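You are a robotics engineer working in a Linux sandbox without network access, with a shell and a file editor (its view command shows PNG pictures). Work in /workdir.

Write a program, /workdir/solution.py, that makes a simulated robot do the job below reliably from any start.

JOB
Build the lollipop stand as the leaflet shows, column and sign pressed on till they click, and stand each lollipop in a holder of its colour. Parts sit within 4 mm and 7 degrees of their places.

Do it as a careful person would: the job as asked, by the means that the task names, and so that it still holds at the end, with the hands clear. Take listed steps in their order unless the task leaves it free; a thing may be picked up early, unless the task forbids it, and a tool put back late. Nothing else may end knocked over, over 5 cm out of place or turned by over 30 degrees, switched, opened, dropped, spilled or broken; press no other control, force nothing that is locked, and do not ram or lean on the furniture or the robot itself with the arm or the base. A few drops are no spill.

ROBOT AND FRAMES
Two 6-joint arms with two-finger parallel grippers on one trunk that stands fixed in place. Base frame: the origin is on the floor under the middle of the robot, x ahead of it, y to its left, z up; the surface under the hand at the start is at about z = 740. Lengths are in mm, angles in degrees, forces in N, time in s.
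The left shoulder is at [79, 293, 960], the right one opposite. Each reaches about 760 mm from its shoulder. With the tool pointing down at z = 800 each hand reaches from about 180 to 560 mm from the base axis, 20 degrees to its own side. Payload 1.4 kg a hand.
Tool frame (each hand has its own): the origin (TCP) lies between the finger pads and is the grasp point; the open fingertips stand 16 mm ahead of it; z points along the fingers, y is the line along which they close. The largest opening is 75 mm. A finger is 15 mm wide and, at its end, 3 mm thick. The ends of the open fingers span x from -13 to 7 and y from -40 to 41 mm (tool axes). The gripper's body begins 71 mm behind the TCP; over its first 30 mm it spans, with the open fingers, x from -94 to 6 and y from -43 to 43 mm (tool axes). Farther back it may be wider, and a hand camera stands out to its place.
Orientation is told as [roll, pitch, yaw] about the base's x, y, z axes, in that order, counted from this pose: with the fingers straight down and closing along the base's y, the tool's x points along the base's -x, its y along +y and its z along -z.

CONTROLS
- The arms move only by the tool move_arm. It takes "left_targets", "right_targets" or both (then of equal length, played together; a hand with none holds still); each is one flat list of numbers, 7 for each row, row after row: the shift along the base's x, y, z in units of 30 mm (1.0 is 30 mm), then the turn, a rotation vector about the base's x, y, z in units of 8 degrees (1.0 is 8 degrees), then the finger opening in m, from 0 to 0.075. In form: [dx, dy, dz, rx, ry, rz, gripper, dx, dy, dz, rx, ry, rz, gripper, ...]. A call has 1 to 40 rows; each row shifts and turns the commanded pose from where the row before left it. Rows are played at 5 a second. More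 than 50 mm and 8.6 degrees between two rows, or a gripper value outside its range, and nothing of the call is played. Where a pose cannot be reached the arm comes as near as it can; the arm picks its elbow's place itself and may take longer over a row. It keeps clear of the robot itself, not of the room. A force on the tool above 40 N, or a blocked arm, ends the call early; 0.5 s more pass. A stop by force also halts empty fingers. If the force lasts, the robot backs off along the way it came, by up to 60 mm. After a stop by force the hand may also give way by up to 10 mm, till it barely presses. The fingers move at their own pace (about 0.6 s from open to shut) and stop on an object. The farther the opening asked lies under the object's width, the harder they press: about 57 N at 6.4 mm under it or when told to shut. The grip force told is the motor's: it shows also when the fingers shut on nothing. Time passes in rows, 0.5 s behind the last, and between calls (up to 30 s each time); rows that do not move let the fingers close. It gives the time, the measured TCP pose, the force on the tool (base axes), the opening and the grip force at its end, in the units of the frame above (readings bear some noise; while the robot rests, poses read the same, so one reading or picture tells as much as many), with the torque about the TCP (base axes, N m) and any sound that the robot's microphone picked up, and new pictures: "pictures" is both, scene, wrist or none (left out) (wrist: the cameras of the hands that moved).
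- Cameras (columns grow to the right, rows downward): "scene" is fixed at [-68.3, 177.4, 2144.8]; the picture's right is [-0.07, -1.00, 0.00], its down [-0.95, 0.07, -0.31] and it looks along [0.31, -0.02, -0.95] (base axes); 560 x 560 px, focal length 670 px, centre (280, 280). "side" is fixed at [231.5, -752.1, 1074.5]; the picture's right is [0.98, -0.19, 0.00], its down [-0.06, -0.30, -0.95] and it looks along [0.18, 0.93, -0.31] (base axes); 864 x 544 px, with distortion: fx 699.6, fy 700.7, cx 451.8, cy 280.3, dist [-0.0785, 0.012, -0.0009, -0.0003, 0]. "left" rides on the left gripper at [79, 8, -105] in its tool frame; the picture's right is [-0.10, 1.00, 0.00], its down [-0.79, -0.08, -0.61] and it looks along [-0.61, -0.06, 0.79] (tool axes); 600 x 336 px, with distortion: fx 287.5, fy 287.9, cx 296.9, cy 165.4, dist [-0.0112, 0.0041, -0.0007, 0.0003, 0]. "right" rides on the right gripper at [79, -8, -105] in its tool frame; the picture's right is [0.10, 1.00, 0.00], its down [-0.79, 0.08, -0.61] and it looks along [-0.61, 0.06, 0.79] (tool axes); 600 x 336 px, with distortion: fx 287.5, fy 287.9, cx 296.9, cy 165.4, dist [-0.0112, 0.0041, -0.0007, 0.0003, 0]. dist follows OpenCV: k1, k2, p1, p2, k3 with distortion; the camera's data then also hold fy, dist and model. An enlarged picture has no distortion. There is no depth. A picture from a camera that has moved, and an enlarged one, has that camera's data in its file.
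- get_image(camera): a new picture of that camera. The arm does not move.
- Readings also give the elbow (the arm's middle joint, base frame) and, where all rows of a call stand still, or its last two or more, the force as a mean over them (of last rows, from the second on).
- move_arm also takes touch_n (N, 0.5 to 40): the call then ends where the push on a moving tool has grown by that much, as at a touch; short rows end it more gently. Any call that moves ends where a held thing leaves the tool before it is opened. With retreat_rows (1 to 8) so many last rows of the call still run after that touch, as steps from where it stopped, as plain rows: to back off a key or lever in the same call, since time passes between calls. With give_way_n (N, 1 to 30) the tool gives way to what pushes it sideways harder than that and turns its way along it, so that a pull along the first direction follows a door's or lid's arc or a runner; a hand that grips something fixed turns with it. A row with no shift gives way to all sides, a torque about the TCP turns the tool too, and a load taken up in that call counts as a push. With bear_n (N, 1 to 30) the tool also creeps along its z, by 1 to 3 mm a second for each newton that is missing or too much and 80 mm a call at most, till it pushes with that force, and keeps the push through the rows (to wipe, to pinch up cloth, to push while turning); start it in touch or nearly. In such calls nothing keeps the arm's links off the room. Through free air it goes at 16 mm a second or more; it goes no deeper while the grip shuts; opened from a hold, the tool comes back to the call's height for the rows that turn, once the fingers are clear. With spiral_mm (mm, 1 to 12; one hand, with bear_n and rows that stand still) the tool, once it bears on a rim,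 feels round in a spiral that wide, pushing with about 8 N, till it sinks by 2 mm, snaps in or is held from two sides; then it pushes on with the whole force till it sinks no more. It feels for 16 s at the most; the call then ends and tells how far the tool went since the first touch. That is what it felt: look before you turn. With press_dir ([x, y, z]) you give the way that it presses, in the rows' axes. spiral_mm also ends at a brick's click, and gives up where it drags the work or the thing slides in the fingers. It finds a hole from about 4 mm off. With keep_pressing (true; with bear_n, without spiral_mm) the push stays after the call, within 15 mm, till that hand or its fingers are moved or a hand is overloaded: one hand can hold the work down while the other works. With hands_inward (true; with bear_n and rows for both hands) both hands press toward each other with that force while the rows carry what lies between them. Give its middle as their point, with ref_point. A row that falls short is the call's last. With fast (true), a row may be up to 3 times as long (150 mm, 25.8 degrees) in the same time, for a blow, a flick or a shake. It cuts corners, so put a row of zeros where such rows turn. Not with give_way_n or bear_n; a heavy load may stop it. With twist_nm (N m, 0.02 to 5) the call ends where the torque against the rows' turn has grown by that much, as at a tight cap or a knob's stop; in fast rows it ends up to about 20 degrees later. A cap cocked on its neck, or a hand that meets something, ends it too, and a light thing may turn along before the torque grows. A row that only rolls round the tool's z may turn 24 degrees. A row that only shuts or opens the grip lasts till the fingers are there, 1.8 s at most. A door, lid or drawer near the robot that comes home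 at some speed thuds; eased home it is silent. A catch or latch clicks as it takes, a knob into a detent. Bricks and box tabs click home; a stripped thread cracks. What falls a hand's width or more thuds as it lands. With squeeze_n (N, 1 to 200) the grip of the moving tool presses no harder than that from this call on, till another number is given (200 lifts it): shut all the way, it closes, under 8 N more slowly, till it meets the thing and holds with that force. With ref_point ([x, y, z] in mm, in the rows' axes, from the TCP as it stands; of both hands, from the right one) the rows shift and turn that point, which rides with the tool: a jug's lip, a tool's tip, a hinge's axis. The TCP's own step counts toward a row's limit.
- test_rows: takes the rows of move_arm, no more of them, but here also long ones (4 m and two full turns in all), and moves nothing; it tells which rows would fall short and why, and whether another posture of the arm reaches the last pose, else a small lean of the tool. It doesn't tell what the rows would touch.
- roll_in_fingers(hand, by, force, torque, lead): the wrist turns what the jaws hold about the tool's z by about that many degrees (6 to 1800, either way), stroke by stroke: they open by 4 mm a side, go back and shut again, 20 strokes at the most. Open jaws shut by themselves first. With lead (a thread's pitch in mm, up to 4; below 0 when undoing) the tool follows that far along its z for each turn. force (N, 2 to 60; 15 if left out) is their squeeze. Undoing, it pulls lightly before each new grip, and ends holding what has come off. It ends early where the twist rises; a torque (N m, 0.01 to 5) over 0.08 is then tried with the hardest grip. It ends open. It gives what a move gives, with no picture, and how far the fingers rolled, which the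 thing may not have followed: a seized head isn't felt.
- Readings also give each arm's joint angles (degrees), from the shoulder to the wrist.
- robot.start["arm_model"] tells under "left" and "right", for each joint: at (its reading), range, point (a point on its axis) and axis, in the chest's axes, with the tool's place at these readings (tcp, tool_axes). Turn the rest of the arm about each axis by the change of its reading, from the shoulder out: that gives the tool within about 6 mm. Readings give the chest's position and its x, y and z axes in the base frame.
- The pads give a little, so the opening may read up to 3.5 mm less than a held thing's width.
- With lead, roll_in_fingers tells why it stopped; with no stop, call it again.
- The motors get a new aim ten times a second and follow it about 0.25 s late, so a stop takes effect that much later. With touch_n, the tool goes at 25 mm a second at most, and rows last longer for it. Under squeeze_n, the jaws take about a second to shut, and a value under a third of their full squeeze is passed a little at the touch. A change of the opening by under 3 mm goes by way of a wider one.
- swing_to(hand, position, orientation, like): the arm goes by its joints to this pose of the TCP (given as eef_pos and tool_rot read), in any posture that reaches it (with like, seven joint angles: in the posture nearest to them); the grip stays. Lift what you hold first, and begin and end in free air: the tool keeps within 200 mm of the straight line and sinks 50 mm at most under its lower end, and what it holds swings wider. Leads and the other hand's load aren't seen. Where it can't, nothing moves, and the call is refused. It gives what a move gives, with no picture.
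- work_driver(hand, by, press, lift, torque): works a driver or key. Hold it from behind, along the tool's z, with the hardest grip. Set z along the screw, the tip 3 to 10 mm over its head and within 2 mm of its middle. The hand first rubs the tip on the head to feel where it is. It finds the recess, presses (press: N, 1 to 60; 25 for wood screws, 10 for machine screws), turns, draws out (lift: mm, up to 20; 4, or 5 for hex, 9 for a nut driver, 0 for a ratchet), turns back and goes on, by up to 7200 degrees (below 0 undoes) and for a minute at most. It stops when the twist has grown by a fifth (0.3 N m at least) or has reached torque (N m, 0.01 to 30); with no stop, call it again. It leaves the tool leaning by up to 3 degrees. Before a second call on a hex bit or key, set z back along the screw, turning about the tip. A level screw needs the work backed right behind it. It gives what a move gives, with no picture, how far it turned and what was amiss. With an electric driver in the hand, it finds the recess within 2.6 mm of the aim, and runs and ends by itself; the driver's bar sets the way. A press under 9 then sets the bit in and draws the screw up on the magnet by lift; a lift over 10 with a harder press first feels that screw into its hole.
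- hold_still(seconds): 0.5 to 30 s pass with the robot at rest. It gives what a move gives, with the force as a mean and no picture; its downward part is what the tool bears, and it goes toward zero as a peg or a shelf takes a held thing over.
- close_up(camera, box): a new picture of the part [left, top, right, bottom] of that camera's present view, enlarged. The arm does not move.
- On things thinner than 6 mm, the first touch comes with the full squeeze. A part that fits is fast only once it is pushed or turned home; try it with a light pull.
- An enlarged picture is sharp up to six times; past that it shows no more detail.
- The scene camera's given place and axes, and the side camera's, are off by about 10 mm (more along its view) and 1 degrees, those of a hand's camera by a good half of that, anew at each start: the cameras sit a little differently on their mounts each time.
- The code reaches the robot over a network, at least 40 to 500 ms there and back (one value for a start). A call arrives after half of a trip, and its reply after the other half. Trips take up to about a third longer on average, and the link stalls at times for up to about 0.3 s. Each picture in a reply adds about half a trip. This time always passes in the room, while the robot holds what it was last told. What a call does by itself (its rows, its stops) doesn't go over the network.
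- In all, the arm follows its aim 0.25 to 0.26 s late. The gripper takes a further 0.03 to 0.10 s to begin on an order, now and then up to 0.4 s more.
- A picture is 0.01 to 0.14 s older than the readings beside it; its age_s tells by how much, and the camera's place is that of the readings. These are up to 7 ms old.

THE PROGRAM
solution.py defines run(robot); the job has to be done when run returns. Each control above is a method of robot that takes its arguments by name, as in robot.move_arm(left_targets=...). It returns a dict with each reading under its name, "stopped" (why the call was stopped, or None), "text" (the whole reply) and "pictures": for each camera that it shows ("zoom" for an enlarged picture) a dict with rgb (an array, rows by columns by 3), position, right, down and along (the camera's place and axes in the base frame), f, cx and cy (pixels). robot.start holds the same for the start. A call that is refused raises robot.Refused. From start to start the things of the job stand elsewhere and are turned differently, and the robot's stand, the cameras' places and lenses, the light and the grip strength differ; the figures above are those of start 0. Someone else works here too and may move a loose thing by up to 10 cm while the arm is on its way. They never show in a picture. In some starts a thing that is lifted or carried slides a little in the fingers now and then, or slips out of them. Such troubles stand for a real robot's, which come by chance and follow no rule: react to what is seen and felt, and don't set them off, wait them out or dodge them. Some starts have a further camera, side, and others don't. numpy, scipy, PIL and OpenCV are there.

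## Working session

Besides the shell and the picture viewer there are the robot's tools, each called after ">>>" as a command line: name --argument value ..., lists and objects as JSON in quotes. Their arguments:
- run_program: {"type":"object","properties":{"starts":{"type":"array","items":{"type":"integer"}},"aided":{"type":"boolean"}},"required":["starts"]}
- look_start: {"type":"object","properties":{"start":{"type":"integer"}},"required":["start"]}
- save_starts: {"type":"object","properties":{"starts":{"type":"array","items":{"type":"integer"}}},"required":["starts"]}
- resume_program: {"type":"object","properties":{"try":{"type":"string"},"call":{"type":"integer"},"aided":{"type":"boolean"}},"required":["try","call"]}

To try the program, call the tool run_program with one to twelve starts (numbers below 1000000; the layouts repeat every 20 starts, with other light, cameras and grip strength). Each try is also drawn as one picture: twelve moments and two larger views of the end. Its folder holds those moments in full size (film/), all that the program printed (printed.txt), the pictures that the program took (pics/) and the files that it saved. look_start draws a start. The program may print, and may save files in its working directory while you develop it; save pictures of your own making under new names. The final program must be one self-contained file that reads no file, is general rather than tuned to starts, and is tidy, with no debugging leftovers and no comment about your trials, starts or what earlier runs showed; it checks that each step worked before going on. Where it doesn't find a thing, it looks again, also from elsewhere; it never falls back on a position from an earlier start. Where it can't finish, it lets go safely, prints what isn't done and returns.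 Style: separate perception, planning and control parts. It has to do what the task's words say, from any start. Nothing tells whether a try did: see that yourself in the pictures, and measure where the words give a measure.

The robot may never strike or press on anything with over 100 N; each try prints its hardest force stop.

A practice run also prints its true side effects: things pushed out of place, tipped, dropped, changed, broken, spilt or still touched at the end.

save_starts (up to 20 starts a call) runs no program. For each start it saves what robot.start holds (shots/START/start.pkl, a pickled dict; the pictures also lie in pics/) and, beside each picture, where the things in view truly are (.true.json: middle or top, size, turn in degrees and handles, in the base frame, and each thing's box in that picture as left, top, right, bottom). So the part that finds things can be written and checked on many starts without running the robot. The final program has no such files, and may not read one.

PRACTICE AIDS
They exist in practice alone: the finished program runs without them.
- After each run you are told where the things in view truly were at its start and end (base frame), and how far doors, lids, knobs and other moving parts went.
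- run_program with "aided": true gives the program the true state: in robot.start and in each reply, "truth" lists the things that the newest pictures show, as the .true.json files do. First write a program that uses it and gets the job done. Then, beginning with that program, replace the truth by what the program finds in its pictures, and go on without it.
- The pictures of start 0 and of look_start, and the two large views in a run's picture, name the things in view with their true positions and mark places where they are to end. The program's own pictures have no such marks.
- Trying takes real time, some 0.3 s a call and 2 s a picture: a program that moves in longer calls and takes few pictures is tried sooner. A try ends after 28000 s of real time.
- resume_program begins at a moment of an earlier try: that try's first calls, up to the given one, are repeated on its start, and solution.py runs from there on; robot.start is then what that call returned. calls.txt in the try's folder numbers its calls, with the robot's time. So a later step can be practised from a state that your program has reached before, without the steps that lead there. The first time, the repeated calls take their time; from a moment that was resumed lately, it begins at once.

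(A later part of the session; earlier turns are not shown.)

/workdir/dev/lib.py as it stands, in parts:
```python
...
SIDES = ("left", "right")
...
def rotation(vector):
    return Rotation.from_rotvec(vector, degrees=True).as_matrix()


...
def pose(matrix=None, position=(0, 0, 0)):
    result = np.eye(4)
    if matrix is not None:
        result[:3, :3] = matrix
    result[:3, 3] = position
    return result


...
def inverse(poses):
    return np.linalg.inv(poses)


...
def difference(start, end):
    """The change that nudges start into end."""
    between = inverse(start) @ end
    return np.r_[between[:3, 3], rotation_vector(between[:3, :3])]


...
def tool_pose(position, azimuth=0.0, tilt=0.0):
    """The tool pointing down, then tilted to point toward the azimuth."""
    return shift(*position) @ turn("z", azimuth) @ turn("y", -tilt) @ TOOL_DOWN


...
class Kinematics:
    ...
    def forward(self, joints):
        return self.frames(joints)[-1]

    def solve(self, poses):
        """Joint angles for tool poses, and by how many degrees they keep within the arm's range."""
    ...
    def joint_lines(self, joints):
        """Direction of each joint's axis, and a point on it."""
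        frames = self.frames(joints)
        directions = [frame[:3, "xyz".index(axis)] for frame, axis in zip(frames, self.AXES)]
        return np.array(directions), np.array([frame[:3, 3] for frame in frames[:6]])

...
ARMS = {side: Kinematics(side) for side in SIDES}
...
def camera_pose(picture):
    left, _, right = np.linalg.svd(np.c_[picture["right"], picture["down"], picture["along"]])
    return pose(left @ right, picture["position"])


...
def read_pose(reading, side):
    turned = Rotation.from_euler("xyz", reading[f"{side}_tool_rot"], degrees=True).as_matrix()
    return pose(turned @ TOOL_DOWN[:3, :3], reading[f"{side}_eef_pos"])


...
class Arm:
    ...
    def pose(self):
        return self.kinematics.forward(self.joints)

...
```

```bash
cd /workdir; sed -n 1,9p runs/008_start0/printed.txt | cut -c1-330; cat > dev/x/f1.py <<'E'
import pickle,numpy as np,cv2,sys
np.set_printoptions(precision=2,suppress=True,linewidth=220,sign=' ')
im=np.full((900,1500,3),255,np.uint8)
for r,s in enumerate((0,19,6)):
    D=pickle.load(open(f'runs/008_start{s}/log.pkl','rb'));T=D['trace']
    S=[(a[0][-1],a[1]) for t,n,a in T if t=='stair'];c=np.array([x[0] for x in S]);q=np.array([x[1] for x in S])
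    for j in range(6):
        o=np.array([125+250*j,150+300*r]);cv2.line(im,tuple(o+[-120,120]),tuple(o+[120,-120]),(200,200,200))
        P=(o+np.c_[c[:,j],-q[:,j]]*55).astype(np.int32);cv2.polylines(im,[P],False,(255,0,0))
        for p in P: cv2.circle(im,tuple(map(int,p)),2,(0,0,255),-1)
    R=np.array([a[0][-1]-a[1] for t,n,a in T if t=='ramp']).reshape(9,2,2,6)
    if s!=6:
      for k,(A,n) in enumerate([(A,n) for A in (1,2,4) for n in (1,3,8)]):
        if A>1: print(s,A,n,'half',(R[k,:,0]-R[k,:,1]).mean(0)/2,'mid',R[k].mean((0,1)),'rep',np.abs(R[k,0]-R[k,1]).mean(0))
    R=np.array([a[0][-1]-a[1] for t,n,a in T if t=='dither']).reshape(3,8,6)
    for k in range(3): print(s,'dither',R[k].mean(0),R[k].std(0))
cv2.imwrite('view/a.png',im)
E
python3 dev/x/f1.py
```

```text
above [ 444.  -333.4  799.5] [-0.2, -20.6, -0.4] cmd [ 438.98 -332.55  795.02] [0.5, 0.3, 2.4] None []
touch [ 443.  -332.2  754.7] [-0.2, -20.4, -0.3] cmd [ 438.98 -332.55  730.02] [2.7, -1.0, 1.0] stopped in row 12 (right hand): the force on the tool changed by as much as was asked; the commanded pose now lies on the row's line, as far along as the tool got ["stopped in row 12 (right hand): the force on the tool changed by as m
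touch up40 [ 436.8 -331.4  789. ] [-0.1, -19.2, -0.2] cmd [ 438.98 -332.55  770.02] [1.0, -0.9, -2.6] None []
swing [ 436.9 -330.6  793.8] [-0.1, -19.1, -0.2] cmd [ 440. -330.  800.] [-1.0, -0.2, -3.0] None []
still [ 436.9 -330.6  793.7] [-0.1, -19.1, -0.2] cmd [ 440. -330.  800.] [0.0, -0.9, -2.5] None []
near [ 437.9 -329.   776.9] [-0.2, -19.9, 0.4] cmd [ 434.74 -327.67  770.82] [-0.7, -0.1, 2.0] None []
bear [ 437.1 -328.3  753.9] [-0.2, -19.8, 0.5] cmd [ 434.74 -327.67  770.82] [-4.5, 0.5, 12.4] None []
bear up40 [ 426.  -327.3  765.9] [0.0, -17.5, 0.4] cmd [ 434.74 -327.67  810.82] [-1.1, -0.5, -4.0] None []
swing [ 436.8 -329.8  794.8] [-0.1, -19.2, 0.1] cmd [ 440. -330.  800.] [-2.2, 0.9, -2.4] None []
0 2 1 half [ 0.24  1.01  0.29  0.52  0.21  0.21] mid [-0.   -0.37  0.54 -0.46 -0.02 -0.24] rep [ 0.18  0.13  0.05  0.19  0.27  0.28]
0 2 3 half [ 0.17  0.76  0.27  0.47  0.33  0.16] mid [-0.09 -0.04 -0.22  0.1   0.04 -0.24] rep [ 0.17  0.04  0.25  0.18  0.18  0.01]
0 2 8 half [ 0.16  0.75  0.34  0.38  0.35  0.3 ] mid [ 0.03 -0.13 -0.09 -0.07 -0.05 -0.24] rep [ 0.11  0.06  0.2   0.24  0.1   0.08]
0 4 1 half [ 0.22  0.7   0.37  0.36  0.25  0.33] mid [ 0.01 -0.17  0.17 -0.18 -0.04 -0.14] rep [ 0.17  0.19  0.3   0.2   0.22  0.19]
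0 4 3 half [ 0.25  0.57  0.34  0.19  0.17  0.35] mid [-0.14 -0.16  0.25 -0.29  0.17 -0.23] rep [ 0.31  0.21  0.47  0.35  0.49  0.39]
0 4 8 half [ 0.19  0.68  0.36  0.32  0.28  0.28] mid [-0.05 -0.07 -0.15  0.03  0.09 -0.22] rep [ 0.04  0.33  0.15  0.17  0.19  0.21]
0 dither [-0.08 -0.05 -0.15  0.06  0.05 -0.13] [ 0.15  0.14  0.25  0.12  0.15  0.19]
0 dither [ 0.08 -0.16  0.06 -0.08  0.05 -0.05] [ 0.1   0.18  0.32  0.22  0.15  0.19]
0 dither [ 0.16 -0.17  0.08 -0.06  0.05 -0.05] [ 0.05  0.19  0.23  0.25  0.08  0.09]
19 2 1 half [ 0.12  0.92  0.44  0.31  0.31  0.23] mid [-0.02 -0.23  0.08 -0.18  0.13  0.03] rep [ 0.1   0.16  0.16  0.11  0.31  0.34]
19 2 3 half [ 0.14  0.79  0.36  0.34  0.28  0.26] mid [-0.09 -0.16  0.15 -0.15  0.09  0.02] rep [ 0.1   0.06  0.31  0.28  0.18  0.05]
19 2 8 half [ 0.14  0.68  0.37  0.37  0.36  0.27] mid [-0.11 -0.15  0.08 -0.1   0.26  0.05] rep [ 0.06  0.11  0.21  0.2   0.12  0.09]
19 4 1 half [ 0.14  0.62  0.41  0.28  0.18  0.3 ] mid [-0.   -0.05  0.02 -0.09  0.06  0.13] rep [ 0.07  0.04  0.16  0.01  0.19  0.05]
19 4 3 half [ 0.18  0.66  0.25  0.44  0.28  0.28] mid [ 0.06 -0.09 -0.08 -0.03 -0.01  0.09] rep [ 0.05  0.11  0.12  0.09  0.13  0.12]
19 4 8 half [ 0.18  0.72  0.33  0.36  0.25  0.24] mid [-0.01 -0.07  0.03 -0.23  0.13  0.12] rep [ 0.06  0.09  0.11  0.02  0.07  0.21]
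19 dither [ 0.01 -0.07 -0.02 -0.08  0.03  0.1 ] [ 0.08  0.12  0.17  0.15  0.1   0.1 ]
19 dither [ 0.11 -0.08 -0.08  0.05 -0.01  0.21] [ 0.07  0.12  0.2   0.16  0.12  0.07]
19 dither [ 0.12 -0.28  0.3  -0.13  0.    0.18] [ 0.06  0.09  0.1   0.16  0.09  0.13]
6 dither [ 0.13  0.15 -0.46  0.22 -0.09  0.18] [ 0.12  0.15  0.22  0.22  0.07  0.13]
6 dither [ 0.22 -0.18  0.08 -0.02 -0.12  0.22] [ 0.12  0.2   0.43  0.32  0.12  0.14]
6 dither [ 0.2  -0.25  0.12  0.04 -0.12  0.25] [ 0.1   0.23  0.27  0.15  0.17  0.15]
```

View /workdir/view/a.png

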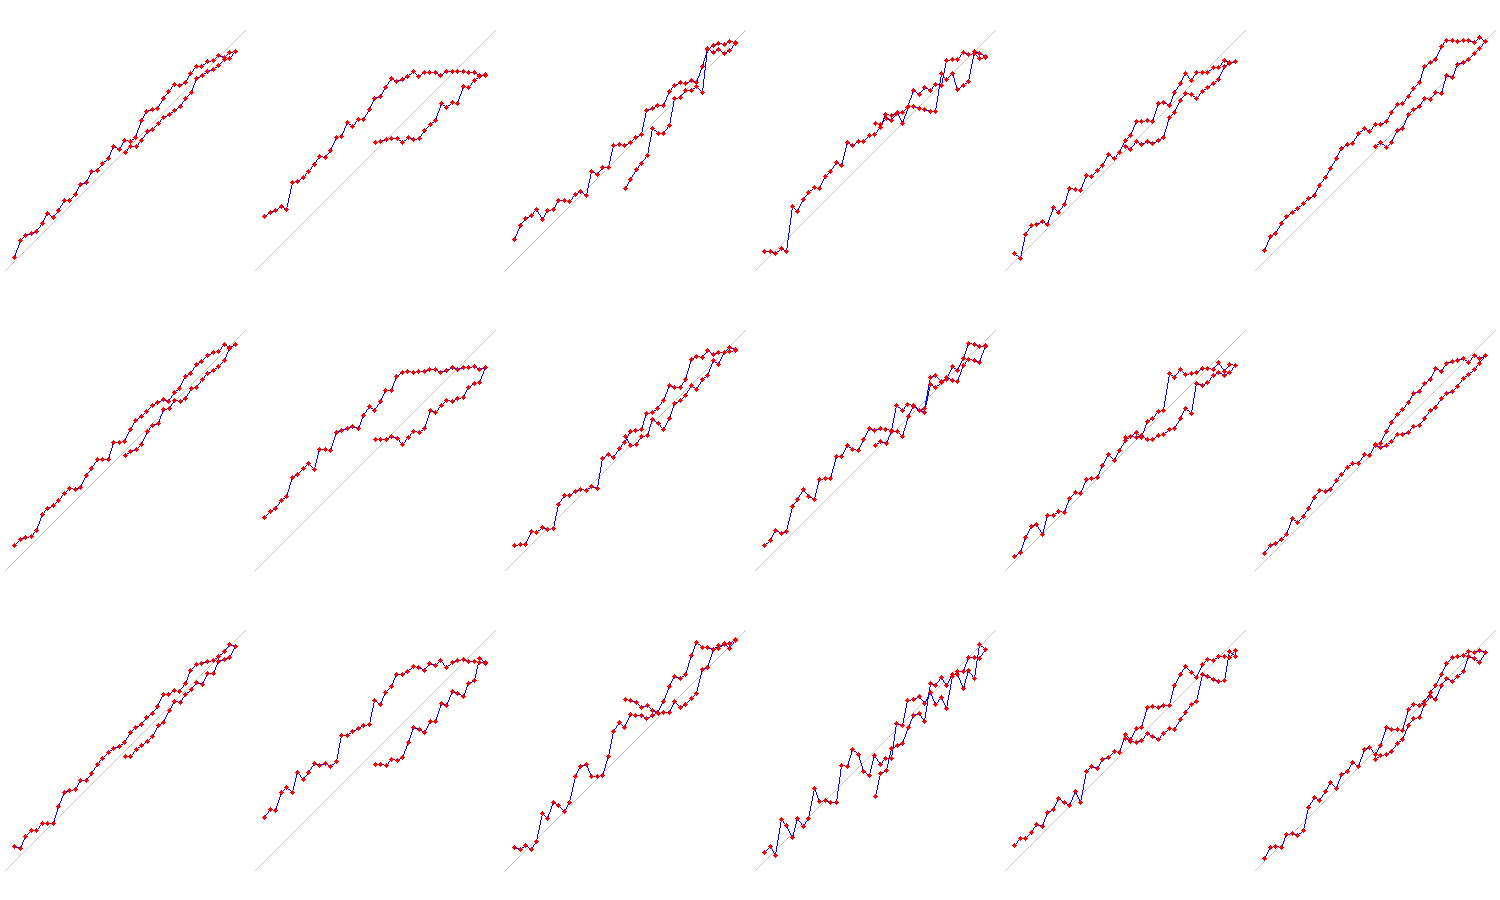

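```bash
cd /workdir; cat > dev/x/f2.py <<'E'
import sys;sys.path.insert(0,'dev')
from lib import *
K=ARMS['right'];q0=K.solve(tool_pose((470,-130,930),25,30))[0]
for s in (0,19,6):
    D=pickle.load(open(f'runs/008_start{s}/log.pkl','rb')) if 0 else __import__('pickle').load(open(f'runs/008_start{s}/log.pkl','rb'));T=D['trace']
    S=[(a[0][-1],a[1],n) for t,n,a in T if t=='stair'][38:];c=np.array([x[0] for x in S]);q=np.array([x[1] for x in S])
    J=np.array([D['log'][x[2]-1][2]['right_joint angles'] for x in S]);J=np.c_[J[:,0],J[:,1],J[:,3]-90,J[:,4],90-J[:,5],J[:,6]]
    print(s,'ik-vs-joint readings',(J-q-q0).std(0))
    L=c-q;print(' lag mean',L.mean(0),'std',L.std(0),'step std',np.diff(L,axis=0).std(0));print(np.corrcoef(np.diff(L,axis=0).T)[1:4,1:4].ravel())
    E=np.array([difference(K.forward(q0+a),K.forward(q0+b)) for a,b in zip(c,q)]);print(' cart mean',E.mean(0),'std',E.std(0),'step',np.diff(E,axis=0).std(0))
    for tag in ('dither',):
        S=[(a[0][-1],a[1],n) for t,n,a in T if t==tag];E=np.array([difference(K.forward(q0+a),K.forward(q0+b)) for a,b,n in S]).reshape(3,8,6)
        for e in E: print(' ',tag,e.mean(0),e.std(0))
    S=[(a[0][-1],a[1],n) for t,n,a in T if t=='ramp'];E=np.array([difference(K.forward(q0+a),K.forward(q0+b)) for a,b,n in S]).reshape(9,2,2,6)[3:]
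    print('  ramp rep',(E[:,0]-E[:,1]).std((0,1))/1.41,'over all',E[:,:,0].std((0,1)))
E
python3 dev/x/f2.py; sed -n 2p runs/008_start0/printed.txt | cut -c300-700
```

```text
0 ik-vs-joint readings [0.03 0.04 0.07 0.05 0.05 0.04]
 lag mean [-0.15 -0.83 -0.2  -0.31 -0.16 -0.41] std [0.07 0.1  0.19 0.2  0.1  0.12] step std [0.1  0.12 0.14 0.19 0.14 0.07]
[ 1.   -0.68  0.75 -0.68  1.   -0.58  0.75 -0.58  1.  ]
 cart mean [ 6.19  2.26  5.31 -0.31  1.32  0.3 ] std [0.78 0.54 0.38 0.09 0.17 0.13] step [0.94 0.67 0.46 0.12 0.22 0.09]
  dither [1.05 0.58 0.77 0.01 0.15 0.06] [1.31 0.93 0.92 0.09 0.19 0.11]
  dither [ 0.59 -0.69  0.73  0.08  0.18  0.12] [1.52 0.58 1.2  0.11 0.19 0.14]
  dither [ 0.42 -1.34  0.73  0.12  0.15  0.19] [0.72 0.32 0.98 0.07 0.19 0.11]
  ramp rep [1.2  0.76 0.77 0.14 0.2  0.12] over all [1.59 0.42 0.92 0.1  0.25 0.13]
19 ik-vs-joint readings [0.04 0.04 0.06 0.07 0.04 0.03]
 lag mean [-0.25 -0.85 -0.11 -0.35 -0.1  -0.13] std [0.07 0.1  0.12 0.14 0.09 0.07] step std [0.09 0.13 0.15 0.15 0.13 0.09]
[ 1.   -0.17  0.77 -0.17  1.   -0.49  0.77 -0.49  1.  ]
 cart mean [ 5.85  2.65  5.23 -0.31  1.3  -0.07] std [0.84 0.53 0.49 0.09 0.18 0.06] step [1.22 0.66 0.73 0.12 0.25 0.08]
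  dither [ 0.75 -0.23  0.38  0.03  0.17 -0.08] [0.97 0.47 0.88 0.08 0.17 0.09]
  dither [ 0.76 -0.93  0.72  0.04  0.12 -0.12] [1.3  0.41 0.66 0.1  0.21 0.07]
  dither [-0.35 -1.15  0.85  0.06  0.11 -0.07] [0.57 0.35 0.62 0.07 0.14 0.13]
  ramp rep [0.96 0.33 0.58 0.11 0.17 0.11] over all [0.97 0.38 0.81 0.13 0.15 0.1 ]
6 ik-vs-joint readings [0.03 0.04 0.05 0.05 0.04 0.04]
 lag mean [-0.19 -0.76 -0.24 -0.01 -0.18 -0.07] std [0.07 0.13 0.21 0.26 0.11 0.12] step std [0.09 0.16 0.2  0.27 0.16 0.15]
[ 1.   -0.71  0.83 -0.71  1.   -0.76  0.83 -0.76  1.  ]
 cart mean [ 4.9   2.28  5.26 -0.33  0.99 -0.08] std [0.78 0.6  0.71 0.11 0.18 0.1 ] step [1.13 0.71 0.6  0.15 0.29 0.14]
  dither [ 1.74 -0.83  0.42 -0.03  0.09 -0.07] [1.59 0.89 1.17 0.07 0.28 0.11]
  dither [ 0.34 -1.54  0.87 -0.02  0.12 -0.03] [1.15 0.74 0.72 0.08 0.11 0.07]
  dither [ 0.09 -1.44  1.23 -0.02  0.09 -0.07] [1.43 0.61 1.21 0.15 0.2  0.12]
  ramp rep [1.07 1.15 0.88 0.11 0.12 0.04] over all [1.53 1.81 0.89 0.09 0.26 0.13]
rce on the tool changed by as much as was asked; the commanded pose now lies on the row's line, as far along as the tool got"]
```

```bash
cd /workdir; cat > dev/x/f3.py <<'E'
import sys,pickle;sys.path.insert(0,'dev')
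from lib import *
L=pickle.load(open('runs/003_start0/log.pkl','rb'));last=None;M={'left':[],'right':[]}
for n,k,r in L:
    if 'left_eef_pos' in r: last=r
    if n=='close_up' and k['camera'] in M: M[k['camera']].append(inverse(read_pose(last,k['camera']))@camera_pose(r['pictures']['zoom']))
for s in M: E=np.array([difference(M[s][0],m) for m in M[s]]);print(s,len(E),E.std(0))
D=pickle.load(open('runs/008_start6/log.pkl','rb'))
for n,k,r in D['log'][45:60]: print(r['right_joint angles'],r['right_eef_pos'],r['right_tool_rot'],r['right_elbow'],r['clock'])
E
python3 dev/x/f3.py; python3 dev/x/a2.py | grep -A1 "1, 1, 1, 1"
```

```text
left 18 [0.61 0.24 0.35 0.04 0.05 0.03]
right 18 [0.17 0.18 0.18 0.03 0.03 0.03]
[22.8, 22.2, 0.0, 94.2, 36.1, 87.8, -2.0] [462.0, -125.7, 916.1] [1.1, -27.6, 25.1] [170.8, -253.0, 1200.3] 47.6
[22.7, 22.0, 0.0, 94.2, 35.4, 88.2, -2.0] [465.1, -126.5, 918.2] [0.7, -28.4, 25.0] [169.7, -259.0, 1204.3] 48.5
[22.6, 21.9, 0.0, 94.2, 35.4, 88.2, -2.0] [465.3, -126.9, 919.0] [0.7, -28.5, 24.9] [167.8, -255.0, 1203.2] 49.3
[22.5, 21.7, 0.0, 94.1, 35.4, 88.4, -2.3] [466.4, -128.1, 920.6] [0.3, -28.8, 25.2] [167.2, -253.2, 1206.3] 50.2
[22.4, 21.7, 0.0, 94.0, 35.5, 88.4, -2.5] [467.3, -129.2, 921.2] [0.3, -28.8, 25.2] [167.2, -253.2, 1206.3] 51.1
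[22.3, 21.3, 0.0, 94.0, 35.2, 88.6, -2.4] [469.1, -130.0, 924.4] [0.0, -29.5, 25.0] [167.7, -257.7, 1205.9] 51.9
[22.3, 21.3, 0.0, 93.8, 35.3, 88.6, -2.4] [469.6, -130.0, 925.3] [0.0, -29.6, 25.0] [167.7, -257.7, 1205.9] 52.8
[22.2, 21.2, 0.0, 93.5, 35.5, 88.8, -2.6] [471.0, -130.6, 927.9] [-0.3, -29.8, 25.3] [167.7, -257.7, 1205.9] 53.7
[22.1, 21.2, 0.0, 93.1, 35.6, 88.8, -2.6] [472.6, -131.0, 930.1] [-0.3, -30.1, 25.1] [163.4, -257.8, 1206.5] 54.5
[22.0, 21.1, 0.0, 93.1, 35.3, 88.9, -2.8] [474.4, -131.8, 931.3] [-0.6, -30.5, 25.2] [163.4, -257.8, 1206.5] 55.4
[21.8, 21.1, 0.0, 93.1, 35.3, 88.9, -2.9] [474.9, -133.0, 931.3] [-0.6, -30.5, 25.1] [163.4, -257.8, 1206.5] 56.2
[21.7, 20.7, 0.0, 93.3, 34.7, 89.0, -3.1] [477.1, -133.6, 934.5] [-0.9, -31.4, 25.3] [163.0, -256.1, 1208.1] 57.1
[21.7, 20.5, 0.0, 93.3, 34.6, 89.5, -3.1] [477.8, -134.9, 935.4] [-1.4, -31.5, 25.2] [163.0, -256.1, 1208.1] 57.9
[21.5, 20.6, 0.0, 93.1, 34.7, 89.4, -3.1] [478.8, -135.5, 936.0] [-1.3, -31.6, 25.2] [168.5, -262.1, 1207.7] 58.8
[21.5, 20.5, 0.0, 92.6, 34.7, 89.6, -3.3] [481.3, -135.6, 939.1] [-1.7, -32.1, 25.4] [168.5, -262.1, 1207.7] 59.7
left [1, 1, 1, 1] rms mm [0.4  0.3  0.25] deg [0.06 0.07 0.03]
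    off [-0.16  0.3  -0.05  0.44  0.38 -0.29] cmp [ 0.   -0.02  0.06  0.28 -0.15  0.  ] bl [-0.12 -0.06 -0.01 -0.01  0.01 -0.  ] mount [-3.24  2.26 -2.51  0.37  0.14 -0.57] obj [-1.15 -0.13 -0.08 -0.13]
--
right [1, 1, 1, 1] rms mm [0.27 0.39 0.3 ] deg [0.1  0.13 0.1 ]
    off [ 0.21 -1.29  2.07 -1.62  0.63 -1.75] cmp [ 0.    0.08 -0.24  0.5   0.94  0.  ] bl [-0.04 -0.06 -0.05 -0.05  0.07  0.04] mount [ 1.89  2.68 -3.58 -0.19 -0.18 -2.08] obj [1.35 0.63 0.13 0.41]
```

```bash
cd /workdir; cat > dev/x/f4.py <<'E'
import sys,pickle;sys.path.insert(0,'dev')
from lib import *
K=ARMS['right'];q0=K.solve(tool_pose((470,-130,930),25,30))[0]
for s in (0,19,6):
    D=pickle.load(open(f'runs/008_start{s}/log.pkl','rb'));X=[];Y=[]
    for t,n,a in D['trace']:
        if t in('stair','ramp','dither'):
            r=D['log'][n-1][2];q=q0+a[1];d,p=K.joint_lines(q);P=K.forward(q)[:3,3]
            tau=np.cross(d,(P-p)/1000)@np.array(r['right_wrist_force'])+d@np.array(r['right_torque'])
            X.append(np.radians(a[0][-1]-a[1]));Y.append(-tau)
    X=np.array(X);Y=np.array(Y)
    print(s,'k',np.array([np.polyfit(X[:,j],Y[:,j],1)[0] for j in range(6)]),'corr',np.array([np.corrcoef(X[:,j],Y[:,j])[0,1] for j in range(6)]),'tau std',Y.std(0))
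# contact data
L=pickle.load(open('runs/005_start0/log.pkl','rb'));cmd={s:read_pose(L[0][2],s) for s in SIDES}
for n,k,r in L[1:]:
    for s in SIDES:
        if s+'_targets' in k:
            for row in np.reshape(k[s+'_targets'],(-1,7)): cmd[s]=pose(rotation(row[3:6]*8)@cmd[s][:3,:3],cmd[s][:3,3]+row[:3]*30)
            A=ARMS[s];q=A.solve(read_pose(r,s))[0];lag=A.solve(cmd[s])[0]-q;d,p=A.joint_lines(q);P=A.forward(q)[:3,3]
            tau=np.cross(d,(P-p)/1000)@np.array(r[s+'_wrist_force'])+d@np.array(r[s+'_torque'])
            if np.abs(lag).max()>1.3: print(s,lag,-tau,-tau/np.radians(lag))
E
python3 dev/x/f4.py
```

```text
0 k [53.83 43.74 60.85 12.09 21.35 11.69] corr [0.56 0.66 0.32 0.09 0.66 0.71] tau std [0.31 0.67 1.11 0.72 0.14 0.07]
19 k [46.22 47.53 75.43 15.07 18.77 12.7 ] corr [0.51 0.72 0.34 0.11 0.67 0.74] tau std [0.28 0.65 1.04 0.68 0.13 0.07]
6 k [36.38 29.33 25.84  2.87 16.04  7.77] corr [0.48 0.49 0.16 0.02 0.6  0.46] tau std [0.29 0.62 1.08 0.71 0.13 0.06]
left [ 0.39  0.54 -0.76 -1.83 -0.15  0.18] [ 0.38 -0.5  -2.24 -1.74  0.14 -0.03] [ 56.52 -53.85 167.87  54.64 -53.72 -11.16]
left [ 0.52  0.57 -1.02 -2.87  0.15  0.19] [ 0.39 -0.98 -3.05 -2.26  0.09 -0.04] [ 42.17 -98.5  170.67  45.12  32.79 -12.3 ]
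left [ 0.62  0.56 -1.23 -3.91  0.45  0.26] [ 0.49 -0.97 -2.97 -2.16  0.11 -0.07] [ 45.64 -99.57 137.93  31.65  13.57 -15.85]
left [ 0.77  0.49 -1.36 -5.01  0.65  0.27] [ 0.82 -1.39 -3.4  -2.36  0.24 -0.01] [  61.33 -162.42  142.71   26.94   21.04   -2.31]
```

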